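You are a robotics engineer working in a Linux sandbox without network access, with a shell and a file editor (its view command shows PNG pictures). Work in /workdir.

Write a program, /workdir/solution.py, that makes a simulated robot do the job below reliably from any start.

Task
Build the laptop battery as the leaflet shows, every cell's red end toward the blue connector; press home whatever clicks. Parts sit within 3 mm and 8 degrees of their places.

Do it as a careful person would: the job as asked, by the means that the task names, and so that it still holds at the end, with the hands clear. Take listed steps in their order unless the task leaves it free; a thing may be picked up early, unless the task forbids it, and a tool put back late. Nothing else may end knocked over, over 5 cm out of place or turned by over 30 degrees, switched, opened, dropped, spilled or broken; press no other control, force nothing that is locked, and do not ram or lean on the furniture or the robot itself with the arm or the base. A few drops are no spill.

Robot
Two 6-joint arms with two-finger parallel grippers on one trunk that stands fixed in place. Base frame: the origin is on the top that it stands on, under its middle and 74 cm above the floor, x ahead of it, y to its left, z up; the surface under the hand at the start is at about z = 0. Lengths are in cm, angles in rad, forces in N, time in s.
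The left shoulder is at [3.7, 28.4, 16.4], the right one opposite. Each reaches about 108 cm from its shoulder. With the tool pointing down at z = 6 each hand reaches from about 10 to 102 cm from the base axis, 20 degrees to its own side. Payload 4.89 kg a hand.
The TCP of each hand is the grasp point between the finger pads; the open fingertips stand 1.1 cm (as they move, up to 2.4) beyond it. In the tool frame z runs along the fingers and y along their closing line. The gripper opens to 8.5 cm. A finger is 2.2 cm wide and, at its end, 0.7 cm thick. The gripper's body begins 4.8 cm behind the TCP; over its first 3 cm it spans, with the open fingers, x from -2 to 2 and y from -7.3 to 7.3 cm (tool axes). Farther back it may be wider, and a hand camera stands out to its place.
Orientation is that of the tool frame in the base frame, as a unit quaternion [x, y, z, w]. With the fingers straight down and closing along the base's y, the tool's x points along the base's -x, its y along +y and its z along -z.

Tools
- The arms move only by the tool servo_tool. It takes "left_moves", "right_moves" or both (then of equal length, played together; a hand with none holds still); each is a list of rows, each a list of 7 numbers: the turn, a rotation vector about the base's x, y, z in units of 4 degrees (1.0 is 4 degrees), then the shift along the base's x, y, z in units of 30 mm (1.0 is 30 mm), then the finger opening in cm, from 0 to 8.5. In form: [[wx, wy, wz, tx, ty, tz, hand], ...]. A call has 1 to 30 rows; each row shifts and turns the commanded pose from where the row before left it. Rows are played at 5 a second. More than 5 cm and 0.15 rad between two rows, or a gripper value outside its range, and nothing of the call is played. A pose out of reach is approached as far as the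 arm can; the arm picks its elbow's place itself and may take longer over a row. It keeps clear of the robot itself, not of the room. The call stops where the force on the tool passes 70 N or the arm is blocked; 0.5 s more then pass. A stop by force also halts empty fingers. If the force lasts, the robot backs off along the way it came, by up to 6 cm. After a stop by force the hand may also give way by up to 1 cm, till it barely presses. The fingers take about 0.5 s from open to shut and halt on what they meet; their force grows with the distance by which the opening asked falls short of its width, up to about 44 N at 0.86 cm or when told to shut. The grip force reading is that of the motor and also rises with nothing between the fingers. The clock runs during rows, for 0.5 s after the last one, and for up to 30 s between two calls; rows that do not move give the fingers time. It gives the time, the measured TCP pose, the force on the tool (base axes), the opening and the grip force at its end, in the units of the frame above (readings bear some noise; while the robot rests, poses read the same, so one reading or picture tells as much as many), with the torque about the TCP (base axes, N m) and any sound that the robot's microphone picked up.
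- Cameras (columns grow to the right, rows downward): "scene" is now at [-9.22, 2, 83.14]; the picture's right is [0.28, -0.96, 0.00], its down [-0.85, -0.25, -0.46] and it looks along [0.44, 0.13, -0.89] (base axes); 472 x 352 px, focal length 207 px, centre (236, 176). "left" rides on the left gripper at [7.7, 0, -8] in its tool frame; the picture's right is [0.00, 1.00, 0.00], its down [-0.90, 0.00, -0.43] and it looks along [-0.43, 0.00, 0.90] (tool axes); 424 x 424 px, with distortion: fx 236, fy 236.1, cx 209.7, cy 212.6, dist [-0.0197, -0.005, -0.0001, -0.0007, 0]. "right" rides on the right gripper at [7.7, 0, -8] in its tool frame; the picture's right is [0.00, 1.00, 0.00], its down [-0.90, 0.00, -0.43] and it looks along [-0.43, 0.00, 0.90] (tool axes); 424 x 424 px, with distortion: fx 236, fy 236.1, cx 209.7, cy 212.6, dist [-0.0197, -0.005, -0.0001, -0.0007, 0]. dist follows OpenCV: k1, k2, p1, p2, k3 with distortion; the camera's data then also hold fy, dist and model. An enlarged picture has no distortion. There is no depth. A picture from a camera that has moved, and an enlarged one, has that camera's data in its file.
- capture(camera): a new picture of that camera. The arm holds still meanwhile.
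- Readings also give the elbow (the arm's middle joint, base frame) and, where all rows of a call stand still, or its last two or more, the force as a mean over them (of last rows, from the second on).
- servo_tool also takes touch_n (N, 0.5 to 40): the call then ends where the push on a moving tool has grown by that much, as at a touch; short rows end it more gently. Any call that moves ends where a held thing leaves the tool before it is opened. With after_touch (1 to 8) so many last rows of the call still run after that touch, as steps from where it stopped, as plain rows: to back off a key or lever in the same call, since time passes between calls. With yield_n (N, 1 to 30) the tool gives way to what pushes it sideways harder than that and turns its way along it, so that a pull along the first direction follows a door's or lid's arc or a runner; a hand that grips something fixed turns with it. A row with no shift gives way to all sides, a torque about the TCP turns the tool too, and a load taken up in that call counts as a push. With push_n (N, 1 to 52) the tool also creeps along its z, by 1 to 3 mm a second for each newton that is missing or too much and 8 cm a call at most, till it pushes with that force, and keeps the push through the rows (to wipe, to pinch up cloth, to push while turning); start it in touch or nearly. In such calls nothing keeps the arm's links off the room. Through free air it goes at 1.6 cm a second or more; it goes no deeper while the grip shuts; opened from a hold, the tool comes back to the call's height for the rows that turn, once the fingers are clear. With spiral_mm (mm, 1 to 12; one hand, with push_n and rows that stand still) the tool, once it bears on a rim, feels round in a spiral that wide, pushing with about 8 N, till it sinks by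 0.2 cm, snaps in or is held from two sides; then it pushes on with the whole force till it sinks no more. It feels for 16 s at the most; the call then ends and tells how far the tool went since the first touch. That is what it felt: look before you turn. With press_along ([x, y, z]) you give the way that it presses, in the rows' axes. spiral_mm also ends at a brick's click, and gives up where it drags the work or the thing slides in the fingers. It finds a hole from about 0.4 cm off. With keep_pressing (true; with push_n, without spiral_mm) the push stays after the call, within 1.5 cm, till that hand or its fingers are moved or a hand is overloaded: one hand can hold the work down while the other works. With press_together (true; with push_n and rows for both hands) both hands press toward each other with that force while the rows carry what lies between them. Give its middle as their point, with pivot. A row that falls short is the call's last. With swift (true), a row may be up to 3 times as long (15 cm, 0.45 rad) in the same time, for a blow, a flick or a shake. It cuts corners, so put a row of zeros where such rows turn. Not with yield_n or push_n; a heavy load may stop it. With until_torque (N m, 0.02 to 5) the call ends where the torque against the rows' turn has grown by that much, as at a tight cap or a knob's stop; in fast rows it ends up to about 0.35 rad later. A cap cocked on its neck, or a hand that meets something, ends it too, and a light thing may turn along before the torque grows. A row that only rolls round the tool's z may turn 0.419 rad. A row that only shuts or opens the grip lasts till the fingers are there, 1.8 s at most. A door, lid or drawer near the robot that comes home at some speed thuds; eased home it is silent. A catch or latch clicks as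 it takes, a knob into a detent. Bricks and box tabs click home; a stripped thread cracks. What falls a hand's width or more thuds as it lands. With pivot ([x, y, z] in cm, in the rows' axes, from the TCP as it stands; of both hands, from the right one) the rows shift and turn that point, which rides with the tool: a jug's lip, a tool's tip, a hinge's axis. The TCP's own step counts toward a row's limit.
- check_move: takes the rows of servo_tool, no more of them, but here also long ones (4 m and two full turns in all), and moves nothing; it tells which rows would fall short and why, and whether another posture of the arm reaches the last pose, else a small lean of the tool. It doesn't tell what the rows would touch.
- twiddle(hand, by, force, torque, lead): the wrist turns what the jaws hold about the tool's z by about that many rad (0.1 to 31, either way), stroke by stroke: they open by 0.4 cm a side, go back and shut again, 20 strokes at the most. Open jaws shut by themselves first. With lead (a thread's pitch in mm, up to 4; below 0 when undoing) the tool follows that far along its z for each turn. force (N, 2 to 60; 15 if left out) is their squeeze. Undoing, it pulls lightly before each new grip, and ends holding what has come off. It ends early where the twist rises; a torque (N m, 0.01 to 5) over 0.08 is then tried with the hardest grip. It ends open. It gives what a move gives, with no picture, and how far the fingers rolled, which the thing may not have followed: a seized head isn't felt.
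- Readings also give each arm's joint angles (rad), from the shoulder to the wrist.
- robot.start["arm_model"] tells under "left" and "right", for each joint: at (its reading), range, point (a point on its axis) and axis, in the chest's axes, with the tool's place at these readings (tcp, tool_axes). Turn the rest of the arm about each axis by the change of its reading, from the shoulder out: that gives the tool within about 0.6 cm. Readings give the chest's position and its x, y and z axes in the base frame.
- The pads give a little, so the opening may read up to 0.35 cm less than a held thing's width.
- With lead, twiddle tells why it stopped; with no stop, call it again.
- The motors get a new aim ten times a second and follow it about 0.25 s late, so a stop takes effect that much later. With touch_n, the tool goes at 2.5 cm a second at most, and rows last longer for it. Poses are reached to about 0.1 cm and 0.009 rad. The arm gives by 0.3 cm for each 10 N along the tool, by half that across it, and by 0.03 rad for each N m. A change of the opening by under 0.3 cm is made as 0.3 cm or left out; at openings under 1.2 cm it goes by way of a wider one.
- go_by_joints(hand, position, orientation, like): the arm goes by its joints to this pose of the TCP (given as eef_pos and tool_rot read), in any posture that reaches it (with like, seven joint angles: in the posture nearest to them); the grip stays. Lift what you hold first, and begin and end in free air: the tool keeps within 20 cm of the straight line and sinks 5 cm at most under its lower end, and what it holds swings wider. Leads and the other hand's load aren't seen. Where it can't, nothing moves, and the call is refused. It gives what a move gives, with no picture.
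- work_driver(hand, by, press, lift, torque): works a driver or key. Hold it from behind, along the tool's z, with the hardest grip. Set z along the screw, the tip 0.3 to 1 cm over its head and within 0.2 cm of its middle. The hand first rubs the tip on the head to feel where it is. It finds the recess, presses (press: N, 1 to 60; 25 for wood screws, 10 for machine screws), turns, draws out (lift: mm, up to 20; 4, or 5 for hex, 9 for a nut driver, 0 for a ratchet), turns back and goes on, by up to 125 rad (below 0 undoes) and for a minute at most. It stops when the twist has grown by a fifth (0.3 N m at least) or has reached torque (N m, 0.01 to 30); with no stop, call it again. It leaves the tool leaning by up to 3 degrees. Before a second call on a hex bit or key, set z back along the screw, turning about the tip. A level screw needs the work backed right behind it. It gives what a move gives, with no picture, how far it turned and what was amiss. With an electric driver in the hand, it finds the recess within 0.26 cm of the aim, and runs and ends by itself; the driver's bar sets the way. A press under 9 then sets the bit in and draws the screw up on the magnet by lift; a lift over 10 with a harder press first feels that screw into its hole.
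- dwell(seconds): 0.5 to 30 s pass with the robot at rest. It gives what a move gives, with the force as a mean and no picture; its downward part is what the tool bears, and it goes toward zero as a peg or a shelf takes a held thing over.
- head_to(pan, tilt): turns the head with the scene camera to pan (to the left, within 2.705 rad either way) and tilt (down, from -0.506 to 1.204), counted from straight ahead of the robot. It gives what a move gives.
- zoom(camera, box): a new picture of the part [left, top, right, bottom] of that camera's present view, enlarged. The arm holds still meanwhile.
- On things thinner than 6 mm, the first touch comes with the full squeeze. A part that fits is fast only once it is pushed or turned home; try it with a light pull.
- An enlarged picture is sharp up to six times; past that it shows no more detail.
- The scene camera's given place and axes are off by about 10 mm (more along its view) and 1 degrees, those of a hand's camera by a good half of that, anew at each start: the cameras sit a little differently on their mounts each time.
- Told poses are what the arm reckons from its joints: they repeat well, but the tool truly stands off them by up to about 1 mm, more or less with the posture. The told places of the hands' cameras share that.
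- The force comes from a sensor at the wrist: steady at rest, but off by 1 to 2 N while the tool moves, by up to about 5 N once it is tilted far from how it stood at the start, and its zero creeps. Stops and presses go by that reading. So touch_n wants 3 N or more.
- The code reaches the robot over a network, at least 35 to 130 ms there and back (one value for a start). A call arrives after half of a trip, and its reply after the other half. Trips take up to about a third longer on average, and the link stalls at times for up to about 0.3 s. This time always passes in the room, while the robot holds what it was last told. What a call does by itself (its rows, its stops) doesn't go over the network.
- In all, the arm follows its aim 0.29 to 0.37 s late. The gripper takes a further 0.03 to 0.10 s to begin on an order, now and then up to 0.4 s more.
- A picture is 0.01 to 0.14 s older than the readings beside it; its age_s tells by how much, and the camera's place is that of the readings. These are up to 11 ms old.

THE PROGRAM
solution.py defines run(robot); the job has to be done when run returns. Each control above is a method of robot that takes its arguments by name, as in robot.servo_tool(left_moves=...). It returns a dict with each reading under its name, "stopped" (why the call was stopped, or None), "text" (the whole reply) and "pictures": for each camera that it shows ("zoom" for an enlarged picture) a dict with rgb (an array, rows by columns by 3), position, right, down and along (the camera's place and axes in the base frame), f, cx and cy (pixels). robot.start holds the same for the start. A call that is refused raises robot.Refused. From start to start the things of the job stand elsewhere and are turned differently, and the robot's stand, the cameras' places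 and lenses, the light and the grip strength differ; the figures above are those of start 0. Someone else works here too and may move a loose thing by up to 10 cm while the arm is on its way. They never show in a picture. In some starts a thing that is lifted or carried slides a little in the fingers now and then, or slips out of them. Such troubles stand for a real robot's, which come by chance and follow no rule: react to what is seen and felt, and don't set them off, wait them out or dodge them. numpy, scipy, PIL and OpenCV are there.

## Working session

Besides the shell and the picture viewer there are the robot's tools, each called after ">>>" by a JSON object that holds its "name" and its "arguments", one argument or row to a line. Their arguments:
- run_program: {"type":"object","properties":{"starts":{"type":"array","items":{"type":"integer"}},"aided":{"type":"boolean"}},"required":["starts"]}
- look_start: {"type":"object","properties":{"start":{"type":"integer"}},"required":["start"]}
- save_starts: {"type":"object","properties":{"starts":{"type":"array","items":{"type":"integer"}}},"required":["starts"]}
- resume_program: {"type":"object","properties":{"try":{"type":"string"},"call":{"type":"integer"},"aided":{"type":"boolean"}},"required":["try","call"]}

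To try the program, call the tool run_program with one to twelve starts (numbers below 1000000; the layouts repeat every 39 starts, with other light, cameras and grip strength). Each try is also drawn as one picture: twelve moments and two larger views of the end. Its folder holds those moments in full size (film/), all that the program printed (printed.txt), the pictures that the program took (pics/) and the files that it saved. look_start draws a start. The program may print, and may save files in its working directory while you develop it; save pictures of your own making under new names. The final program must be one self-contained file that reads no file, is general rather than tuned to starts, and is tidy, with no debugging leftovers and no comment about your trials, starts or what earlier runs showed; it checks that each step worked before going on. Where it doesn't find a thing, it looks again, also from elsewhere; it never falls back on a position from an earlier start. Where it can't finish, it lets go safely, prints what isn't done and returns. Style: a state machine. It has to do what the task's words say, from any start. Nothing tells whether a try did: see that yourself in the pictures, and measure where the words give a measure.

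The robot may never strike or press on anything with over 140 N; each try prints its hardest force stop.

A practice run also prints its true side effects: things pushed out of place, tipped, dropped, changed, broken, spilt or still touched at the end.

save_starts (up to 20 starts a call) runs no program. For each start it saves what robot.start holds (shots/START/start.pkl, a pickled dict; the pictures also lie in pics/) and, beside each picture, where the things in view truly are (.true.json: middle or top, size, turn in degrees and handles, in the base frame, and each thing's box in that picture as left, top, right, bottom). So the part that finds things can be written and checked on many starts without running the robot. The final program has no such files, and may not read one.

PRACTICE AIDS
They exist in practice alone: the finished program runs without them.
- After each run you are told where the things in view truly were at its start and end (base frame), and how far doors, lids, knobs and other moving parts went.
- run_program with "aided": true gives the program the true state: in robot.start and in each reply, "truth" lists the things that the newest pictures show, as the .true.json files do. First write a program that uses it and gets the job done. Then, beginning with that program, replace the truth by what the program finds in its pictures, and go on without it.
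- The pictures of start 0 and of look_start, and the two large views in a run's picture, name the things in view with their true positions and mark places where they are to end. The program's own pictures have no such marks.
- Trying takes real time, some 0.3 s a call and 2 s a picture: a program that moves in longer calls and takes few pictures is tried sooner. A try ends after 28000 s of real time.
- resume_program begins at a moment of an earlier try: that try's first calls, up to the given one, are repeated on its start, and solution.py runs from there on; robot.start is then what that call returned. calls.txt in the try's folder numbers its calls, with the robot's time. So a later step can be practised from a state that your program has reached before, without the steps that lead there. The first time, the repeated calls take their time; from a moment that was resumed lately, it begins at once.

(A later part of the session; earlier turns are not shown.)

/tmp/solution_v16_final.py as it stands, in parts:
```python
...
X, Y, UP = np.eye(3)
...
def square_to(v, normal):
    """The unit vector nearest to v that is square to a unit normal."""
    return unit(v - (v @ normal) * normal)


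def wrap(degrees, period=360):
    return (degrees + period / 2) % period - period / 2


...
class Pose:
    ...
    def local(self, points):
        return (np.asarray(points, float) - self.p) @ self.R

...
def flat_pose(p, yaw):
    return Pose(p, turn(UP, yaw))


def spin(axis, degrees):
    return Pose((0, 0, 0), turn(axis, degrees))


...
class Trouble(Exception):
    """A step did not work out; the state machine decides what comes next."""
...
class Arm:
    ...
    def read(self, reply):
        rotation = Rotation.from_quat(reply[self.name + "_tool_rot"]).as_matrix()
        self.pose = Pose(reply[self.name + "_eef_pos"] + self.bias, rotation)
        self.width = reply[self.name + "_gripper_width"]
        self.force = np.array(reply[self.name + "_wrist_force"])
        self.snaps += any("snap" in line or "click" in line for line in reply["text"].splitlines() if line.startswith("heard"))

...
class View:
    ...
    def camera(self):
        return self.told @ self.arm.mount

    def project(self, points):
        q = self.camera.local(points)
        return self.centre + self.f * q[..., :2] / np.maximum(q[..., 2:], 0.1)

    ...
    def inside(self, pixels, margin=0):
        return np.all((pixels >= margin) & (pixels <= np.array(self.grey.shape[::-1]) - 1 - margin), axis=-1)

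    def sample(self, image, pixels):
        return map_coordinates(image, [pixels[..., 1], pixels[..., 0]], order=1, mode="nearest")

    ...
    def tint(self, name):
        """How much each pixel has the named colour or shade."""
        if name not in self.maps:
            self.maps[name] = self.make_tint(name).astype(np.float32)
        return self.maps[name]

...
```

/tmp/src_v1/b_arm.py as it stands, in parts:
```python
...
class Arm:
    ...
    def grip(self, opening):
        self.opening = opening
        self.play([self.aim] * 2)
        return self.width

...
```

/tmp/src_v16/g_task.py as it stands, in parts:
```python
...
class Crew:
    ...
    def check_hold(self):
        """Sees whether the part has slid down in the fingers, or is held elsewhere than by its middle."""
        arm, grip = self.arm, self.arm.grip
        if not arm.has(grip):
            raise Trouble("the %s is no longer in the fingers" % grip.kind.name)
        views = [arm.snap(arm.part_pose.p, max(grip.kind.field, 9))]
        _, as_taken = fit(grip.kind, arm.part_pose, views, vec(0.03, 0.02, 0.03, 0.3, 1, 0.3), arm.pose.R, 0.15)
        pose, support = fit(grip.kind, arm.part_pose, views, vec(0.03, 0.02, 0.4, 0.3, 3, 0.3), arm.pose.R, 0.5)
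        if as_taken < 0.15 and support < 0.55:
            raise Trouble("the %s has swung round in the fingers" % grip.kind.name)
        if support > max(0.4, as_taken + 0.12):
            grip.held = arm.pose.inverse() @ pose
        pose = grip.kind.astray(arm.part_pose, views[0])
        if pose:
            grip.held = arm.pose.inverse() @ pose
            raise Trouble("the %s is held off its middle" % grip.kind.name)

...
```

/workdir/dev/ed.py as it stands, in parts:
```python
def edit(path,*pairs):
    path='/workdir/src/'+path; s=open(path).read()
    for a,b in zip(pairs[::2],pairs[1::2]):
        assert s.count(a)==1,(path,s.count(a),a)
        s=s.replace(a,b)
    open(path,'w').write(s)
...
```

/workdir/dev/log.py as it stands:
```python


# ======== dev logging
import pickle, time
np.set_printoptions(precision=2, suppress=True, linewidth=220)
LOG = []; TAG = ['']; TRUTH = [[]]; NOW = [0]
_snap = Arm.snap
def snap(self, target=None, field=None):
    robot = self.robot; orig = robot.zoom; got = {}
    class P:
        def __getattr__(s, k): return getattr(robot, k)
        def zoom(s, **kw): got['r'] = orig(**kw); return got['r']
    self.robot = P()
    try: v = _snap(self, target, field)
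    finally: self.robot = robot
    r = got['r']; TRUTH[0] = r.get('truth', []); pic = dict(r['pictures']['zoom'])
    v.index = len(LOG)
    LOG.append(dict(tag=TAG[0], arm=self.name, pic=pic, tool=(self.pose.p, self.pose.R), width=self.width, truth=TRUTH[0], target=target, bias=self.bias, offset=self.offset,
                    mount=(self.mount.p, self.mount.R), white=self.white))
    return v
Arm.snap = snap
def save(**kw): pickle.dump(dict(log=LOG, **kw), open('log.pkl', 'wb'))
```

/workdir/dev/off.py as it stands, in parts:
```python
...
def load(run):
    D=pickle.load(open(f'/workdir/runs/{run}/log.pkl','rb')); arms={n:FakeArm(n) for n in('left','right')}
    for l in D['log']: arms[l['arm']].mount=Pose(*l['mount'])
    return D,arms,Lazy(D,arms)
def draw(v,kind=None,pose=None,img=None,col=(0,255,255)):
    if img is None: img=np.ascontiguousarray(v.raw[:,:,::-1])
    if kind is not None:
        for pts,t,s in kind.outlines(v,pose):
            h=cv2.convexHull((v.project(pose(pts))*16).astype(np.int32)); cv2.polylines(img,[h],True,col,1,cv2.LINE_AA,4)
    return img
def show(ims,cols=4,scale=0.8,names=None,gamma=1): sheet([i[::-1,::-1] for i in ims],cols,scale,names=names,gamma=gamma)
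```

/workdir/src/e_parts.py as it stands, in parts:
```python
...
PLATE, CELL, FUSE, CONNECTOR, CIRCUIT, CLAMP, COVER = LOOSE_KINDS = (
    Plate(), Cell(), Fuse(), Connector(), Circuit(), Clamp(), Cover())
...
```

```bash
cd /workdir && grep -n "class Cell" -A58 src/e_parts.py && cat > /tmp/t73.py <<'E'
exec(open('/workdir/dev/off.py').read())
D,arms,V=load('077_start73')
pose=flat_pose((18.23,28.86,1.96),-100.2)
show([draw(V[i],CELL,pose) for i in (126,127,128)]+[draw(V[129])],4,0.8,names=[126,127,128,129])
E
python3 /tmp/t73.py
```

```text
313:class Cell(Kind):
314-    name, size, tint = "cell", vec(6.5, 1.8, 1.8), "cell"
315-    depth, leans, shifts, twins, entry, caught, field = 1.2, (0, 10, -10), (0, 0.4, -0.4), (0,), 2.1, 1.3, 10.0
316-    free = vec(0.8, 0.8, 0.6, 8, 8, 12)
317-    ROLLS = (0, 15, -15, 28, -28)
318-
319-    def solid(self, pose):
320-        return Solid(pose, self.size, cylinder=True)
321-
322-    def extent(self, direction):
323-        return 3.25 * abs(direction[0]) + 0.9 * np.hypot(*direction[1:])
324-
325-    def aligned(self, pose, seat):
326-        return angle_between(pose.R[:, 0], seat.R[:, 0]) < 16
327-
328-    def outlines(self, view, pose):
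329-        def tube(*xs):
330-            return np.vstack([ring((x, 0, 0), 0.89, Y, UP) for x in xs])
331-        return [(tube(-3.25, 3.16), "cell", 1), (tube(2.2, 3.16), "red", 1)]
332-
333-    def measure(self, pose, views, reach=0.6):
334-        pose, support = super().measure(pose, views, reach)
335-        return Pose(pose.p, axes(pose.R[:, 0], square_to(UP, pose.R[:, 0]))), support
336-
337-    def spot(self, view, bench):
338-        body = np.array([(-x, y, 0) for x in np.linspace(1, 5.6, 10) for y in (-0.6, 0, 0.6)])
339-        fitted = [Solid(cell.pose @ Pose((2.7, 0, 0)), (1.1, 1.5, 1.5)) for cell in bench.fitted((self,))]
340-        for band, area, _ in view.blobs((view.tint("red") > 0.5) & ~view.covered(fitted, 0.3), bench.top + 0.9):
341-            if 0.7 < area < 7:
342-                band = bench.settle(view, band, 0.9)
343-                green = np.array([view.sample(view.tint("green"), view.project(flat_pose(band, yaw)(body))).mean()
344-                                  for yaw in range(0, 360, 4)])
345-                peaks = [i for i in np.flatnonzero(green > 0.6) if np.argmax(np.roll(green, 5 - i)[:11]) == 5]
346-                fits = [self.measure(flat_pose(band, 4 * i) @ Pose((-2.7, 0, 0)), [view], 0.9) for i in peaks]
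347-                pose, support = max(fits, key=lambda result: result[1], default=(None, 0.0))
348-                if support > 0.35:
349-                    yield pose
350-
351-    def fitting_grips(self, pose, place):
352-        for roll in self.ROLLS:
353-            yield from self.holds(pose @ spin(X, roll), "fit", abs(roll) / 12, Y, -UP, self.depth - 0.9, self.leans, self.shifts)
354-
355-    def moving_grips(self, pose):
356-        for roll in self.ROLLS:
357-            yield from self.holds(pose @ spin(X, roll), "move", 10 + abs(roll) / 12, Y, -UP, 0.45,
358-                                  (0, 20, -20, 32, -32, 42, -42), (0, 1.4, -1.4))
359-        yield from self.holds(pose, "move", 16, X, -UP, 0.4, (0, 20, -20, 36, -36))
360-        for grip in self.holds(pose, "move", 17, X, -UP, 0.72, (41, -41), (0.5, -0.5)):
361-            grip.sidelong = True
362-            yield grip
363-        yield from self.holds(pose, "move", 18, Y, -UP, 0.08, (0,), (0, 1.4, -1.4))
364-        for roll in self.ROLLS:
365-            yield from self.holds(pose @ spin(X, roll), "move", 20 + abs(roll) / 12, X, -UP, -0.2 - abs(roll) / 100)
366-
367-
368-class Box(Kind):
369-    """A part that is a plain box of one colour, and may lie on any of its faces."""
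370-
371-    free = vec(0.5, 0.5, 0.6, 15, 15, 15)
```

View /tmp/m.png

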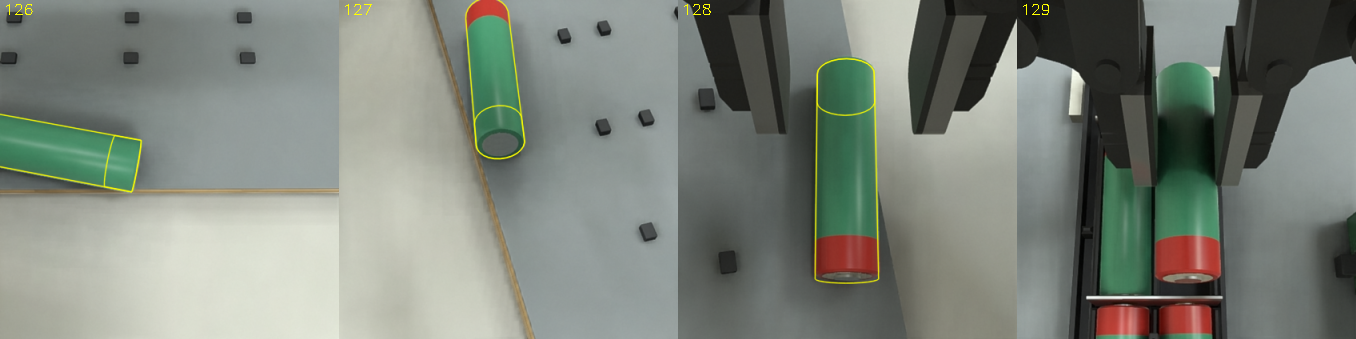

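```bash
cd /workdir && python3 - <<'E'
exec(open('dev/ed.py').read())
edit('e_parts.py','''    def spot(self, view, bench):
        body = np.array([(-x, y, 0)''','''    def end_for_end(self, pose, views):
        """Whether the views show its red band at the other end than pose has it."""
        redness = 0.0
        for view, end in product(views, (1, -1)):
            pixels = view.project(pose(np.linspace(2.3 * X, 3.0 * X, 5) * end + 0.9 * square_to(pose.local(view.camera.p), X)))
            redness += end * np.mean(view.sample(view.tint("red"), pixels) * view.inside(pixels))
        return redness < -0.2

    def named(self, pose, views):
        return pose @ spin(UP, 180) if self.end_for_end(pose, views) else pose

    def spot(self, view, bench):
        body = np.array([(-x, y, 0)''')
edit('g_task.py','''            raise Trouble("the %s has swung round in the fingers" % grip.kind.name)
''','''            raise Trouble("the %s has swung round in the fingers" % grip.kind.name)
        if grip.kind is CELL and CELL.end_for_end(pose, views):
            raise Trouble("the cell is the wrong way round in the fingers")
''')
E
cat > /tmp/t_pol.py <<'E'
exec(open('/workdir/dev/off.py').read())
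import re,os
from multiprocessing import Pool
def red(pose,views):
    r=0
    for view,end in product(views,(1,-1)):
        px=view.project(pose(np.linspace(2.3*X,3.0*X,5)*end+0.9*square_to(pose.local(view.camera.p),X)))
        r+=end*np.mean(view.sample(view.tint('red'),px)*view.inside(px))
    assert (r<-0.2)==CELL.end_for_end(pose,views)
    return r
def one(f):
    run=f.split('/')[-2]; out=[]; D,arms,V=load(run); st=''
    for l in open(f):
        if l.startswith('['): st=l[1:l.index(']')]
        m=re.match(r'   (recognise|#\d+) cell v\[(.*?)\].* sup (\S+) \[(.*?)\] y(\S+) t(\S+).*T\[(.*?)\] y(\S+)',l)
        if not m or (m.group(1)!='recognise' and st!='insert') or float(m.group(6))>10: continue
        p=np.array([float(x) for x in m.group(4).split()]); t=np.array([float(x) for x in m.group(7).split(',')])
        if np.linalg.norm(p-t)>0.7: continue
        vi=[int(x) for x in m.group(2).split(',')]
        out.append((run,st,vi,abs(wrap(float(m.group(5))-float(m.group(8))))>90,round(red(flat_pose(p,float(m.group(5))),[V[i] for i in vi]),2)))
    return out
with Pool(6) as P: R=sum(P.map(one,sorted(glob.glob('/workdir/runs/07[457]*/trace.txt'))),[])
for st in('examine','insert'):
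    a=np.array([r[4] for r in R if r[1]==st and not r[3]]); print(st,len(a),'right way: min',np.sort(a)[:6],'median',np.median(a))
print([r for r in R if r[3]])
E
timeout 500 python3 /tmp/t_pol.py 2>&1 | tail
```

```text
examine 260 right way: min [1.   1.24 1.25 1.32 1.37 1.39] median 1.99
insert 429 right way: min [0.6 0.8 0.8 0.8 0.8 0.8] median 1.0
[('077_start73', 'examine', [126, 127], True, np.float32(-0.99)), ('077_start73', 'insert', [129], True, np.float32(-0.97)), ('077_start73', 'insert', [129], True, np.float32(-0.8))]
```

```bash
cd /workdir && cat > /tmp/t_cov.py <<'E'
import glob,re,numpy as np
np.set_printoptions(precision=2,suppress=True,linewidth=200)
T=[];F=[]
for f in sorted(glob.glob('/workdir/runs/0[5-7]*/trace.txt')):
    n=int(f.split('/')[-2][:3])
    if n in(72,73,74) or n<58: continue
    L=open(f).read(); i=L.find('upper shell [')
    if i<0 or L.count('cell [ 5.97 -1.35]')==0: continue
    t=[[float(x) for x in m.split()] for m in re.findall(r'feel \(8.*in shell \[(.*?)\]',L[i:])]
    T+=t[:8]; F+=t[:1]
T=np.array(T);F=np.array(F); print(len(F),'runs; first try in:',np.mean(F[:,2]<0.25),'mean first',F[:,:2].mean(0),F[:,:2].std(0))
for a,b in zip((-1,-.125,-.095,-.065,-.035,-.005,.025,.055),(-.125,-.095,-.065,-.035,-.005,.025,.055,1)):
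    s=T[(T[:,1]>a)&(T[:,1]<=b)][:,2]
    print('across %+.2f..%+.2f n=%3d in %3d | .25-.45 %2d | .45-.75 %2d | .75-.99 %2d | >=1.0 %2d'%(a,b,len(s),(s<.25).sum(),((s>=.25)&(s<.45)).sum(),((s>=.45)&(s<.75)).sum(),((s>=.75)&(s<.995)).sum(),(s>=.995).sum()))
for a,b in zip((-1,-.105,-.065,-.025,.025,.065),(-.105,-.065,-.025,.025,.065,1)):
    s=T[(T[:,0]>a)&(T[:,0]<=b)][:,2]
    print('along  %+.2f..%+.2f n=%3d in %3d | .25-.45 %2d | .45-.75 %2d | .75-.99 %2d | >=1.0 %2d'%(a,b,len(s),(s<.25).sum(),((s>=.25)&(s<.45)).sum(),((s>=.45)&(s<.75)).sum(),((s>=.75)&(s<.995)).sum(),(s>=.995).sum()))
E
python3 /tmp/t_cov.py
```

```text
91 runs; first try in: 0.37362637362637363 mean first [-0.03  0.03] [0.04 0.04]
across -1.00..-0.12 n=  1 in   0 | .25-.45  0 | .45-.75  0 | .75-.99  0 | >=1.0  1
across -0.12..-0.10 n=  4 in   2 | .25-.45  0 | .45-.75  0 | .75-.99  1 | >=1.0  1
across -0.10..-0.07 n=  9 in   3 | .25-.45  1 | .45-.75  2 | .75-.99  0 | >=1.0  3
across -0.07..-0.04 n= 15 in   9 | .25-.45  0 | .45-.75  0 | .75-.99  1 | >=1.0  5
across -0.04..-0.01 n= 56 in  25 | .25-.45  0 | .45-.75  7 | .75-.99 11 | >=1.0 13
across -0.01..+0.03 n= 81 in  33 | .25-.45  2 | .45-.75 12 | .75-.99 17 | >=1.0 17
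across +0.03..+0.06 n= 71 in  24 | .25-.45  1 | .45-.75 18 | .75-.99 17 | >=1.0 11
across +0.06..+1.00 n= 74 in  15 | .25-.45  0 | .45-.75 10 | .75-.99 29 | >=1.0 20
along  -1.00..-0.10 n= 33 in   4 | .25-.45  2 | .45-.75  5 | .75-.99 13 | >=1.0  9
along  -0.10..-0.07 n= 60 in  15 | .25-.45  1 | .45-.75 10 | .75-.99 22 | >=1.0 12
along  -0.07..-0.03 n= 73 in  30 | .25-.45  0 | .45-.75 12 | .75-.99 14 | >=1.0 17
along  -0.03..+0.03 n=106 in  48 | .25-.45  1 | .45-.75 12 | .75-.99 19 | >=1.0 26
along  +0.03..+0.07 n= 31 in  10 | .25-.45  0 | .45-.75  7 | .75-.99  7 | >=1.0  7
along  +0.07..+1.00 n=  8 in   4 | .25-.45  0 | .45-.75  3 | .75-.99  1 | >=1.0  0
```

```bash
cd /workdir && ls && cat build.sh && wc -l src/*.py && grep -n "1.85" src/*.py
```

```text
build.sh
dev
pics
runs
shots
solution.py
src
start0
#!/bin/bash
cd /workdir
if [ "$1" = final ]; then cat src/*.py > solution.py; else
( cat src/*.py dev/log.py dev/trace.py; for f in "$@"; do cat $f; done ) > solution.py; fi
python3 -c "import ast;ast.parse(open('/workdir/solution.py').read())" && python3 dev/lint.py | grep -v "^attrs not"
   137 src/a_geom.py
   338 src/b_arm.py
   218 src/c_vision.py
   189 src/d_shell.py
   683 src/e_parts.py
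   194 src/f_bench.py
   936 src/g_task.py
  2695 total
src/e_parts.py:670:    cover = Place(COVER, (0.02, 0, 1.85), upright=[*plates, circuit])
```

```bash
cd /workdir && diff -ru /tmp/src_v16 src | head -200
```

```text
diff -ru /tmp/src_v16/e_parts.py src/e_parts.py
--- /tmp/src_v16/e_parts.py	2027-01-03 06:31:08.635168925 +0000
+++ src/e_parts.py	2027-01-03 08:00:42.304399062 +0000
@@ -334,6 +334,17 @@
         pose, support = super().measure(pose, views, reach)
         return Pose(pose.p, axes(pose.R[:, 0], square_to(UP, pose.R[:, 0]))), support
 
+    def end_for_end(self, pose, views):
+        """Whether the views show its red band at the other end than pose has it."""
+        redness = 0.0
+        for view, end in product(views, (1, -1)):
+            pixels = view.project(pose(np.linspace(2.3 * X, 3.0 * X, 5) * end + 0.9 * square_to(pose.local(view.camera.p), X)))
+            redness += end * np.mean(view.sample(view.tint("red"), pixels) * view.inside(pixels))
+        return redness < -0.2
+
+    def named(self, pose, views):
+        return pose @ spin(UP, 180) if self.end_for_end(pose, views) else pose
+
     def spot(self, view, bench):
         body = np.array([(-x, y, 0) for x in np.linspace(1, 5.6, 10) for y in (-0.6, 0, 0.6)])
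         fitted = [Solid(cell.pose @ Pose((2.7, 0, 0)), (1.1, 1.5, 1.5)) for cell in bench.fitted((self,))]
@@ -506,6 +517,12 @@
             points[points[:, 2] * facing[2] < 0, 0] *= 0.85
         return [(points, self.tint, 1)]
 
+    def measure(self, pose, views, reach=0.6):
+        """A row of cells is as long and as green, but their red ends break it up."""
+        pose, support = super().measure(pose, views, reach)
+        redness = views[0].sample(views[0].tint("red"), views[0].project(pose(np.linspace(-5.7 * X, 5.7 * X, 58))))
+        return pose, support * (0.3 if np.sum(redness > 0.5) > 2 else 1)
+
     def patches(self, view, z):
         for level in (0.25, 0.55, 0.75, 0.9):
             for blob in view.blobs(view.mask(self.tint, level, pixels=2), z):
diff -ru /tmp/src_v16/f_bench.py src/f_bench.py
--- /tmp/src_v16/f_bench.py	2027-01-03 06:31:08.634541100 +0000
+++ src/f_bench.py	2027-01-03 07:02:06.462546315 +0000
@@ -137,8 +137,10 @@
         return [part for part in self.parts if part.kind is kind]
 
     def wanted(self, kind):
-        """How many parts of a kind are still to be found."""
-        return sum(place.kind is kind and not place.filled for place in self.places) - len(self.known(kind))
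+        """How many parts of a kind are still to be found; if none of those known can be got hold of, they may be other things."""
+        known = self.known(kind)
+        trusted = len(known) * any(part.failures < 5 for part in known)
+        return sum(place.kind is kind and not place.filled for place in self.places) - trusted
 
     def neighbours(self, part):
         return [other for other in self.parts if other is not part and other.kind.solid(other.pose).distance(part.pose.p)[0] < 4]
diff -ru /tmp/src_v16/g_task.py src/g_task.py
--- /tmp/src_v16/g_task.py	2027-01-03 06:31:08.634038768 +0000
+++ src/g_task.py	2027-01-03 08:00:42.305439771 +0000
@@ -320,6 +320,8 @@
         pose, support = fit(grip.kind, arm.part_pose, views, vec(0.03, 0.02, 0.4, 0.3, 3, 0.3), arm.pose.R, 0.5)
         if as_taken < 0.15 and support < 0.55:
             raise Trouble("the %s has swung round in the fingers" % grip.kind.name)
+        if grip.kind is CELL and CELL.end_for_end(pose, views):
+            raise Trouble("the cell is the wrong way round in the fingers")
         if support > max(0.4, as_taken + 0.12):
             grip.held = arm.pose.inverse() @ pose
         pose = grip.kind.astray(arm.part_pose, views[0])
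```

```bash
cd /workdir && cat src/g_task.py
```

```text
# ---------------------------------------------------------------- the job

HOVER = 3.5
LANE = 5.3


def viewpoint(target, distance, zenith, azimuth, off):
    """The hand whose camera sees target from that way, off degrees from the line of the fingers."""
    rotation = turn(UP, azimuth + 180) @ turn(Y, off - zenith) @ DOWN
    sight = rotation @ vec(-np.sin(np.radians(off)), 0, np.cos(np.radians(off)))
    return Pose(target - distance * sight - rotation @ CAMERA.p, rotation)


def backed_off(tool, distance):
    """The hand drawn back from a grip: upward, within the plane of the pads."""
    return tool.shifted(distance * square_to(UP, tool.R[:, 1]))


def shut_tips(point, across):
    """The hand that stands with its shut fingertips on a point, their breadth along across."""
    return Pose(point + UP * fingertip(0), axes(across, -UP))


def handy(arm, tool):
    """Of a pose of the hand and the same with the fingers swapped, the one that the wrist rolls to more readily."""
    return min((tool, tool @ spin(UP, 180)), key=lambda pose: abs(arm.roll(pose) - arm.roll(arm.aim) / 2))


class Crew:
    """Both arms at the bench: how they get about, look at things and handle them."""

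    def __init__(self, robot):
        self.arms = self.left, self.right = Arm(robot, "left"), Arm(robot, "right")
        self.bases = [Solid(Pose(arm.base * (1, 1, 0), turn(Y, 90)), (48, 15.2, 15.2), cylinder=True) for arm in self.arms]
        self.bench = None
        self.arm = self.part = self.place = None    # the arm at work, its part, and the place that is being filled

    def other(self, arm):
        return self.right if arm is self.left else self.left

    def things(self, arm, without=None):
        """What the arm has to keep clear of, the floor aside."""
        other = self.other(arm)
        hand = [] if other.station else hand_solids(other.pose, other.width)
        return self.bench.things(self.part if arm.grip else without) + hand

    def solids(self, arm):
        return self.bench.floor() + self.things(arm)

    # getting about

    def go(self, arm, goal, opening=OPEN, by=()):
        stops = arm.route(goal, self.solids(arm), opening, ways=[[*by, goal]] if by else ())
        if stops is None:
            raise Trouble("no free way for the %s arm" % arm.name)
        arm.move(*stops, opening=opening)

    def post(self, arm, middle):
        """Where a hand waits, with a view of its half of the bench."""
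        return Pose((36, middle + (27 if arm is self.left else -35), 42), turn(Y, 8) @ DOWN)

    @staticmethod
    def way_overhead(arm):
        """The stops by which an arm folds up over its base and turns its shoulder to the back."""
        return [arm.posed(arm.base + turn(UP, -arm.side * degrees) @ vec(23, 0, 50), -UP, 0) for degrees in range(40, 141, 20)]

    def to_post(self, arm):
        if arm.station != "post":
            stops = self.way_overhead(arm)
            back = [stop for stop in stops[::-1] if stop.p[0] > arm.aim.p[0] and abs(stop.p[2] - arm.aim.p[2]) < 5]
            self.go(arm, self.post(arm, self.bench.board.p[1]), by=back)
            arm.station = "post"

    def make_way(self, arm, target):
        """Puts the other arm where it leaves room for this one to work at target: at its post, or else overhead."""
        other = self.other(arm)
        wanted = "overhead" if other.side * (target[1] - self.bench.board.p[1]) > 14 else "post"
        if arm.station == "overhead":
            self.to_post(other)
            self.to_post(arm)
        if other.station == wanted or other.station and arm.grip:
            return
        if other.station == "overhead":
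            self.to_post(arm)
        self.to_post(other)
        if wanted == "overhead":
            self.to_post(arm)
            *stops, goal = self.way_overhead(other)
            self.go(other, goal, by=stops)
            other.station = "overhead"

    def low_route(self, arm, goal, by_lane=False, then=()):
        """A way for the held part that keeps low, and off the shell if asked, so that little comes of it if it slips."""
        shell = self.bench.shell
        here, there = (shell.local(tool(arm.grip.held.p)) for tool in (arm.aim, goal))
        bends = []
        if by_lane and not self.bench.over_shell(arm.part_pose.p):
            lane = LANE if here[1] > 3 else -LANE
            bends = [(np.clip(here[0], -15.5, 15.5), lane), (there[0], lane)]
        ways = []
        for gap in (3.4, 4.2):
            height = max(there[2], gap + arm.grip.kind.extent((goal @ arm.grip.held).R[2]))
            over = [goal.shifted(shell.R @ (vec(u, v, height) - there)) for u, v in (*bends, there[:2])]
            ways.append([arm.aim.raised(max(0, height - here[2])), *over, goal])
        return arm.route(goal, self.solids(arm), then=then, ways=ways)

    # looking

    def look(self, arm, target, distance=19, zenith=6, azimuth=180, leeway=180, apart=()):
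        """Brings the camera to where it sees target from about that way, and from another than the views of apart do."""
        options = [(abs(swing) / 45 + (far - 1) * 5 + abs(off - zenith) / 10 + abs(steeper) / 8,
                    viewpoint(target, distance * far, zenith + steeper, azimuth + swing, off))
                   for far, swing, steeper, off in product((1, 1.4, 2), range(-150, 181, 30), (0, 14, -12), (6, 22, 38))
                   if abs(swing) <= leeway and zenith + steeper >= 0]
        solids, asked = self.solids(arm), 0
        for _, goal in sorted(options, key=lambda option: option[0]):
            eye = goal(CAMERA.p)
            alike = any(angle_between(eye - target, view.camera.p - target) < 22 for view in apart)
            if asked > 24 or alike or goal.p[0] < 12 or self.bench.hidden(eye, target):
                continue
            if arm.clearance(goal, OPEN, solids + self.bases, arm.load) > 1.2:
                asked += 1
                stops = arm.route(goal, solids)
                if stops:
                    arm.move(*stops, opening=OPEN)
                    return True
        return False

    def sight_shell(self, arm):
        """Measures from above its ends where the shell lies now; it can slide a little between its brackets."""
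        bench = self.bench
        if bench.sighted:
            return
        self.make_way(arm, bench.shell.p)
        for distance in (19, 26):
            ends = sorted(bench.shell([(-10, 0, 1), (10, 0, 1)]), key=lambda end: np.linalg.norm(end - arm.aim.p))
            views = [self.view_of_rim(arm, end, distance) for end in ends]
            bench.follow(find_board(views, bench.board))
            shell = measure_shell(views, bench.shell)
            if shell is not None:
                bench.shell = shell
                break
        else:
            print("The shell's rim doesn't show; the next place is left to be felt for.")
        bench.sighted = True

    def view_of_rim(self, arm, end, distance):
        bench = self.bench
        if not self.look(arm, end, distance, 3, bearing(-bench.board.R[:, 1]), 60):
            raise Trouble("no view of the shell")
        view = arm.snap(end, 12)
        loose = [part.kind.solid(arm.part_pose if arm.grip and part is self.part else part.pose) for part in bench.parts]
        view.hide(bench.fitted() + loose, 0.12)
        return view

    def look_closely(self):
        """Views of the part from above and from its sides; none if the arm can't get there."""
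        arm, part, kind = self.arm, self.part, self.part.kind
        twist, views = (0, 15, -15, 8, -8)[(part.failures + self.bench.misses) % 5], []
        for zenith, azimuth, leeway in [(6, 180, 180)] + [(35, side + twist, kind.leeway) for side in kind.sides(part.pose)]:
            if not self.look(arm, part.pose.p, max(19, 0.85 * kind.field), zenith, azimuth, leeway, views):
                return []
            views.append(arm.snap(part.pose.p, kind.field + (2 if part.proven else 4)))
        return views

    def find_mark(self, pose, views):
        """The pose of the fuse or the connector with its z out of the marked face, for which it looks at the ends."""
        arm, kind = self.arm, self.part.kind
        for sign in sorted((1, -1), key=lambda s: s * pose.R[0, 2]):
            if kind.orient(pose, views) is None and self.look(arm, pose.p, 19, 38, bearing(sign * pose.R[:, 2]), 30):
                views.append(arm.snap(pose.p, kind.field))
        return kind.named(pose, views)

    def find_top(self, pose):
        """The pose of a slab that lies flat with its z toward the top edge, for which it looks at both ends face on."""
        arm, kind, uprightness = self.arm, self.part.kind, 0
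        for end in kind.ends(pose):
            tilt = angle_between(end.R[:, 2], UP)
            if self.look(arm, end.p, 15, tilt, *((bearing(end.R[:, 2]), 30) if tilt > 12 else (180, 180))):
                uprightness += kind.uprightness(end, arm.snap(end.p, 4))
        return pose if uprightness >= 0 else pose @ spin(X, 180)

    def right_way_up(self, pose, views):
        """The part's pose with its z toward what is to be its top."""
        if isinstance(self.part.kind, Block):
            return self.find_mark(pose, views)
        if isinstance(self.part.kind, Slab) and abs(pose.R[2, 2]) < 0.6:
            return self.find_top(pose)
        return pose

    # taking hold and letting go

    def seat_for(self, grip):
        """Of the seat's poses that look alike, the one that suits the grip best, and what speaks against it; or None."""
        arm, bench, options = self.arm, self.bench, []
        for seat in bench.seats(self.place):
            tool = grip.tool_at(seat)
            if arm.clearance(tool.raised(0.3), grip.width + 1, bench.floor() + bench.leaflet_solids()) > 0.2:
                room = arm.clearance(tool, grip.width, bench.fitted((PLATE,)))
                options.append((seat, abs(arm.roll(tool)) / 240 + 4 * max(0, 0.45 - room)))
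        return min(options, key=lambda option: option[1], default=None)

    def make_room(self, grip, floor, things):
        """Sets how wide the fingers open for a grip, and gives the room that they then have; 0 if they have none."""
        arm = self.arm
        for slack in grip.kind.slacks:
            grip.opening = min(OPEN, grip.width + slack)
            grip.grounded = grip.flush and arm.clearance(grip.tool, grip.opening, floor + things) < 0.08
            tool = grip.tool.raised(0.3 * grip.grounded)
            if min(arm.clearance(tool, opening, floor) for opening in (grip.width, grip.opening)) < 0.05:
                continue
            room = min(arm.clearance(tool.shifted(rise * grip.way_out), grip.opening, things) for rise in (0, 1, HOVER))
            if room > 0.08:
                return min(room, 0.5) - (grip.kind.slacks[0] - slack) / 8
        return 0

    def any_room(self, grips):
        floor, things = self.bench.floor(), self.things(self.arm, self.part) + self.bases
        return any(grip.from_above and self.make_room(grip, floor, things) for grip in grips)

    def pushes(self):
        """Pushes that bring the part to where a grip has room, the shortest first: the hand's first pose, and its way."""
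        arm, bench, pose, kind = self.arm, self.bench, self.part.pose, self.part.kind
        walls = self.things(arm, self.part) + self.bases + ([] if bench.over_board(pose.p) else bench.floor()[1:])
        body, heading = pose(kind.points), bearing(pose.R[:, np.argmax(kind.size)])
        foot = vec(*pose.p[:2], body[:, 2].min() + 0.15)
        least = np.clip(min(wall.distance(body).min() for wall in walls), -0.1, 0.2) - 0.1
        for length, askew, side in product((2, 4, 5, 7, 11), (0, 6, -6, 12, -12, 22, -22), (0, 90, 180, 270)):
            axis, way = (turn(UP, heading + side + degrees) @ X for degrees in (0, askew))
            path, goal = np.linspace(0, length, 2 * length + 1)[:, None] * way, pose.shifted(length * way)
            swept = np.vstack(body + path[:, None])
            if bench.ground(goal.p + 2 * way) != bench.ground(pose.p) or any(wall.distance(swept).min() < least for wall in walls):
                continue
            behind = foot - axis * (kind.extent(axis @ pose.R) + 1.6)
            hands = (tips for aside in (0, 0.5, -0.5, 1, -1) for tips in sorted(
                (shut_tips(behind + aside * np.cross(UP, axis), turn(UP, degrees) @ axis) for degrees in (0, 90, 180, 270)),
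                key=lambda tips: abs(arm.roll(tips))))
            tips = next((tips for tips in hands if all(arm.clearance(tips.shifted(shift), 0, walls) > 0.05 for shift in path[::2])), None)
            if tips and self.any_room(kind.grips(goal, self.place)):
                yield tips, (length + 0.5) * way

    def roomy(self, grips, without):
        """Those of the grips that have room, the most natural first, each with what speaks against it."""
        arm = self.arm
        floor, things = self.bench.floor(), self.things(arm, without) + self.bases
        for cost, grip in sorted(((g.cost + abs(arm.roll(g.tool)) / 120, g) for g in grips if g.from_above), key=lambda option: option[0]):
            choice = self.seat_for(grip) if grip.purpose == "fit" and without is self.part else (None, 0)
            room = choice and self.make_room(grip, floor, things)
            if room:
                yield cost + choice[1] - 3 * room, grip

    def plan_grip(self, grips, without, passed_over=0):
        """The best of the grips that has room and is in reach, with the way to it; or None."""
        arm, options = self.arm, self.roomy(grips, without)
        best = sorted(islice(options, 17), key=lambda option: option[0])
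        first = min(passed_over, len(best) // 2)
        for _, grip in chain(best[first:], best[:first], islice(options, passed_over % 3, None, 3)):
            hover = grip.tool.shifted(HOVER * grip.way_out)
            grip.stops = arm.route(hover, self.solids(arm), grip.opening, then=[grip.tool, hover])
            if grip.stops:
                return grip
        return None

    def aim_again(self, grip):
        """Corrects the grip by a look from just above the part, which somebody may also have moved meanwhile."""
        arm, part, kind = self.arm, self.part, self.part.kind
        view = arm.snap(part.pose.p, kind.field)
        pose, support = fit(kind, part.pose, [view], vec(0.15, 0.15, 0.01, 0.1, 0.1, 3), reach=0.35)
        if support < 0.3 or pose.cm_from(part.pose) > 0.3 or kind.astray(part.pose, view):
            if part.doubted is None or part.doubted.cm_from(part.pose) > 0.2:
                part.doubted = part.pose
                raise Trouble("the %s seems to have moved" % kind.name)
            return
        if kind.size[0] > 10:
            pose = pose.shifted(-part.pose.local(pose.p)[0] * pose.R[:, 0])
        grip.part_pose, part.pose = pose @ part.pose.inverse() @ grip.part_pose, pose

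    def take(self, grip):
        """Comes down from over the part, shuts the fingers on it, and notes where it sits in them."""
< truncated lines 282-645 >
...nch.seats(self.place)[0]) < 1.6:
            return "shove"
        if part.failures == 1 or part.kind is not self.place.kind:
            return "choose"
        neighbours = [other for other in self.bench.neighbours(part) if not (isinstance(other.kind, Slab) and other.proven)]
        if neighbours and part.failures % 2 == 0:
            self.part = min(neighbours, key=lambda other: (other.failures, other.pose.cm_from(part.pose)))
            return "examine"
        return "nudge" if part.proven else "choose"

    def nudge(self):
        """Pushes the part along with the shut fingertips, to where there is room to take it."""
        bench, part = self.bench, self.part
        self.arm = arm = self.left if part.pose.p[1] - bench.board.p[1] > 14 else self.right
        self.make_way(arm, part.pose.p)
        for tips, way in islice(self.pushes(), 6):
            stops = arm.route(tips.raised(3), self.solids(arm), 0, then=[tips, tips.shifted(way)])
            if stops:
                arm.move(*stops, opening=0)
                bench.sighted = bench.sighted and not bench.over_shell(part.pose.p, 5)
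                if arm.feel(tips.raised(-0.2), 4, fast_for=2.0) and arm.pose.p[2] > tips.p[2] + 0.2:
                    raise Trouble("the fingers met something beside the %s" % part.kind.name)
                arm.feel(arm.aim.shifted(way), 10, step=0.3)
                part.pose = part.pose.shifted(unit(way) * max(0, (arm.pose.p - tips.p) @ unit(way) - 0.5))
                part.proven = part.pressed = False
                arm.move(arm.aim.shifted(-0.4 * unit(way)), arm.aim.shifted(-0.4 * unit(way)).raised(HOVER), step=1.0)
                break
        return "choose"

    def shove(self):
        """Pushes a plate that rides with one end on the rim back along its slot, so that it drops in."""
        self.arm = arm = self.right
        bench = self.bench
        self.make_way(arm, bench.shell.p)
        seat = bench.seats(self.place)[0]
        side = np.sign(seat.local(self.part.pose.p)[1])
        flush = seat((0.3, side * (PLATE.size[1] / 2 + PAD_HALF - 0.05), 1.15 if side > 0 else 0.3))
        tips = handy(arm, shut_tips(flush + 1.8 * side * seat.R[:, 1], seat.R[:, 1]))
        self.go(arm, tips.raised(2.5), 0)
        bench.sighted = self.part.pressed = False
        if not arm.feel(tips, 4, fast_for=1.6):
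            arm.feel(tips.shifted(-1.8 * side * seat.R[:, 1]), 5)
            arm.move(arm.aim.shifted(0.5 * side * seat.R[:, 1]), step=0.3)
        arm.move(arm.aim.raised(2.5), step=0.7)
        return "choose"

    def pick(self):
        """Takes the part, from where it lies or from the other hand."""
        arm, part, grip = self.arm, self.part, self.grip
        giver = self.other(arm)
        part.failures += 1
        arm.move(*grip.stops, opening=grip.opening)
        self.aim_again(grip)
        self.take(grip)
        part.failures -= 1
        part.pressed, arm.grip = False, grip
        if giver.grip:
            opening, giver.grip = giver.grip.opening, None
            giver.set_fingers(opening)
            giver.move(giver.aim.shifted(-2 * giver.aim.R[:, 2]), step=0.5)
            giver.move(giver.aim.shifted(-6 * giver.aim.R[:, 2]), step=1.5)
            self.to_post(giver)
        else:
            self.lift(grip)
        return {"fit": "insert", "pass": "hand_over"}.get(grip.purpose, "set_aside")

    def hand_over(self):
        """Holds a slab that lay flat out to the other hand, which is to take it by its top."""
        giver, taker, bench, part, kind = self.arm, self.other(self.arm), self.bench, self.part, self.part.kind
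        toward = giver.side * bench.board.R[:, 0]
        approach = turn(np.cross(toward, UP), 52) @ -UP
        solids, options = self.solids(giver) + self.bases, []
        for (u, v), sign in product(Bench.CLEARINGS, (1, -1)):
            tool = Pose((0, 0, 0), axes(sign * bench.board.R[:, 1], approach))
            tool = tool.shifted(bench.board((u, v, 4.6)) - tool(giver.grip.held.p))
            takes = [grip.tool for grip in kind.fitting_grips(tool @ giver.grip.held, self.place) if grip.from_above]
            if giver.clearance(tool, giver.width, solids, giver.load) > 1 and any(taker.clearance(t, 6, solids) > 1.5 for t in takes):
                options.append((tool.cm_from(giver.aim) / 15 + abs(giver.roll(tool)) / 90 + abs(u - 14) / 10, tool))
        options.sort(key=lambda option: option[0])
        stops = next(filter(None, (self.low_route(giver, tool) for _, tool in options[2 * part.failures:] or options)), None)
        part.failures += 1
        if stops is None:
            raise Trouble("no room to hand the %s over" % kind.name)
        giver.move(*stops, step=2.5)
        part.pose = giver.part_pose
        self.to_post(taker)
        self.arm, views = taker, []
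        for swing in (-25, 25) if kind is PLATE else ():
            if self.look(taker, part.pose.p, 19, 60, bearing(toward) + swing, 30, views):
                views.append(taker.snap(part.pose.p, kind.field))
        pose, support = fit(kind, part.pose, views, vec(0.3, 0.2, 0.3, 6, 5, 2), giver.pose.R, 0.5)
        part.pose = pose if support > 0.3 else part.pose
        self.grip = self.plan_grip(kind.fitting_grips(part.pose, self.place), part)
        if self.grip is None:
            raise Trouble("the other hand cannot take the %s" % kind.name)
        part.failures -= 1
        return "pick"

    def set_aside(self):
        """Puts the part down on a clear stretch of the board, rolled over if the grip is for that."""
        arm, bench, part, grip = self.arm, self.bench, self.part, self.arm.grip
        wanted = part.kind is self.place.kind
        spots = self.clear_spots(grip)
        spots = spots[min(3 * part.failures, len(spots) // 2):][:30]
        part.failures += 1
        for tool in chain(filter(self.workable, spots) if wanted and grip.purpose == "move" else (), spots):
            stops = self.low_route(arm, tool.raised(3), then=[tool])
            if stops and self.is_free(tool, stops):
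                self.put_down(arm, 3.4)
                part.failures, part.inverted = 0, part.inverted and grip.purpose != "roll"
                if part.kind is COVER:
                    bench.places[-1].upright = bench.thin_parts()
                return "examine" if wanted and grip.purpose == "roll" else "choose"
        self.put_down(arm, arm.part_pose.p[2] - bench.ground(arm.part_pose.p))
        raise Trouble("no room to put the %s aside" % part.kind.name)

    # putting it in

    def insert(self):
        """Carries the part to its place and lowers it in by feel."""
        arm, bench, part, kind = self.arm, self.bench, self.part, self.part.kind
        for _ in range(2):
            self.sight_shell(arm)
            seat = (self.seat_for(arm.grip) or [None])[0]
            stops = seat and self.low_route(arm, arm.grip.tool_at(seat).raised(kind.entry + 1.2), kind.size[0] < 10)
            if not stops:
                raise Trouble("no way to the place of the %s" % kind.name)
            arm.move(*stops, step=2.5)
            self.check_hold()
            bench.sighted = False
            if not arm.feel(arm.grip.tool_at(seat).raised(kind.entry + 0.1), 5, step=0.25) and self.feel_in(seat):
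                if kind.slide:
                    arm.feel(arm.aim.shifted(bench.shell.R @ vec(self.place.slide, kind.slide, 0)), 4, step=0.06)
                part.pose = seat
                self.let_go(arm, arm.grip.width + kind.release)
                return "press"
            arm.move(arm.aim.raised(2), step=1.0)
            if kind is COVER:
                break
        part.failures += 1
        self.place.upright = bench.thin_parts()
        raise Trouble("the %s does not go in" % kind.name)

    def press(self):
        """Feels with shut fingers how high the part stands, and presses it home where it is made to snap or sits tight."""
        arm, part, kind = self.arm, self.part, self.part.kind
        self.heights = []
        for x in kind.press_points:
            tips = self.tips_on(x)
            self.go(arm, tips.raised(2.5), 0)
            self.bench.sighted = False
            height = self.height_under(arm, tips)
            force = 52 if kind.snaps and not self.snapped else 20 if height > 0.12 else 0
            if force and -0.4 < height < kind.caught + 0.25:
                arm.push(force, tips.p[2] - 0.4)
                arm.move(tips.raised(height + 0.7), step=0.5)
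                height = self.height_under(arm, tips)
            self.heights.append(height)
            arm.move(tips.raised(2.5), step=1.0)
        part.pressed = True
        return "check"

    def check(self):
        """Judges whether the part is home: by its snap, by how high it stands, and by sight where it has play."""
        arm, bench, place, part, kind = self.arm, self.bench, self.place, self.part, self.part.kind
        home = all(abs(height) < 0.28 for height in self.heights)
        if kind.snaps:
            home = self.snapped
            part.inverted = kind is CLAMP and not home and abs(self.heights[0]) < 0.12
        elif home and kind.play is not None:
            twin = bench.shell.inverse() @ part.pose
            self.sight_shell(arm)
            seat = bench.shell @ twin
            if not self.look(arm, seat.p, 19, 3, bearing(-bench.board.R[:, 1]), 60):
                raise Trouble("no view of the %s" % kind.name)
            part.pose, support = fit(kind, seat, [arm.snap(seat.p, kind.field)], vec(0.3, 0.2, 0.01, 0.5, 0.5, 3), seat.R, 0.5)
            off = np.abs(seat.local(part.pose.p)[:2])
            home = np.all(off < kind.play) and part.pose.degrees_from(seat) < 6 and support > (0.4 if kind is CIRCUIT else 0.6)
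        if home:
            place.filled = True
            bench.parts.remove(part)
        else:
            print("The %s is not home." % kind.name)
            part.proven = False
        return "choose"

    # keeping the thin parts upright

    def inspect_circuit(self):
        """Looks down on the protection board to see whether it leans in its channel."""
        self.arm = arm = self.right
        bench, circuit = self.bench, self.place.upright[0]
        self.sight_shell(arm)
        self.make_way(arm, bench.shell.p)
        seat = bench.seats(circuit)[0]
        if circuit.corrections < 8 and self.look(arm, seat.p, 19, 3, bearing(-bench.board.R[:, 1]), 60):
            self.overhang = CIRCUIT.overhang(arm.snap(seat.p, CIRCUIT.field), seat)
            if abs(self.overhang) > 0.125:
                circuit.corrections += 1
                return "prop_up"
        self.place.upright.pop(0)
        return "choose"

    def prop_up(self):
        """Sets the shut fingertips on the leaning board's top edge, between two clamps, and draws it upright."""
        arm, bench = self.arm, self.bench
        seat = bench.seats(self.place.upright[0])[0]
        tips = handy(arm, shut_tips(seat((-1.0, self.overhang, CIRCUIT.size[2] / 2)), seat.R[:, 0]))
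        back = -1.3 * self.overhang * seat.R[:, 1]
        self.go(arm, tips.raised(2.5), 0)
        bench.sighted = False
        self.height_under(arm, tips)
        pressing = arm.aim.raised(-0.1)
        arm.play([pressing] + arm.sweep(pressing, pressing.shifted(back), step=0.08) + [pressing.shifted(back)] * 2)
        arm.move(arm.aim.raised(0.5), step=0.15)
        arm.move(arm.aim.raised(2), step=1.0)
        return "choose"

    def inspect_plate(self):
        """Looks along a contact plate in the shell to see whether it has come to lean, or has left its slot."""
        self.arm = arm = self.right
        bench, plate = self.bench, self.place.upright[0]
        self.sight_shell(arm)
        self.make_way(arm, bench.shell.p)
        seat = bench.seats(plate)[0]
        if plate.corrections < 8 and self.look(arm, seat((0, -1.3, 0.5)), 17, 45, bearing(-bench.shell.R[:, 1]), 0):
            pose, support = STANDING_PLATE.measure(seat, [arm.snap(seat((0, -1.0, 0.6)), 5.5)])
            self.lean = np.degrees(np.arcsin(pose.R[:, 2] @ seat.R[:, 0]))
            if support < 0.5 or abs(self.lean) > 4.5:
                plate.corrections += 1
                if support >= 0.5 and plate.corrections % 3:
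                    return "straighten"
                plate.filled = False
                bench.parts.append(Part(PLATE, seat))
                return "choose"
        self.place.upright.pop(0)
        return "choose"

    def straighten(self):
        """Sets the open fingers astride the leaning plate's near top corner, which stands clear, and pushes it upright."""
        arm, bench = self.arm, self.bench
        seat = bench.seats(self.place.upright[0])[0]
        tips = handy(arm, shut_tips(seat((0, -1.9 - PAD_HALF, 0.58)), seat.R[:, 1]))
        self.go(arm, tips.raised(2.5), 1.5)
        bench.sighted = False
        arm.feel(tips, 4, fast_for=1.6)
        if arm.pose.p[2] < tips.p[2] + 0.15:
            arm.feel(tips.shifted(seat.R @ vec(-np.sign(self.lean) * arm.width / 2, 0.1, 0)), 4, step=0.08)
            arm.move(tips, step=0.15)
        arm.move(tips.raised(2.5), step=0.7)
        return "choose"

    # trouble and the end

    def recover(self):
        """Backs the hands off and sees what they still hold, so that the job can be taken up again from what is seen."""
        held = any(arm.grip for arm in self.arms)
        for arm in sorted(self.arms, key=lambda arm: arm.grip is not None):
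            if not arm.is_at(arm.aim, 0.2, 1):
                arm.play(arm.sweep(arm.aim, arm.pose, step=1.0))
            if arm.grip:
                arm.set_fingers(0)
                if not arm.has(arm.grip):
                    self.note_fall(arm.part_pose)
                    arm.grip = None
            if arm.station is None and arm.pose.p[2] < TRAVEL_HEIGHT + 3:
                if arm.grip is None:
                    arm.set_fingers(max(arm.opening, arm.width + 0.6))
                outward = square_to(arm.aim.p - arm.base, UP) * max(0, 2.5 - arm.elbow_room(arm.aim))
                arm.feel(backed_off(arm.aim, 2.5).shifted(outward), 20, step=0.4)
        if self.bench is None:
            return "survey"
        self.bench.sighted = False
        holder = next((arm for arm in self.arms if arm.grip), None)
        if holder:
            self.to_post(self.other(holder))
            self.arm = holder
            return "set_aside"
        return "examine" if held else "choose" if self.place else "calibrate"

    def leave(self):
        """Puts down what is still held and takes both hands clear of the work."""
        if self.bench is not None:
            for arm in sorted(self.arms, key=lambda arm: (arm.grip is None, arm.station == "overhead")):
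                if arm.grip:
                    self.put_down(arm, arm.part_pose.p[2] - self.bench.ground(arm.part_pose.p))
                self.to_post(arm)
        return "end"


def run(robot):
    Assembly(robot).run()
```

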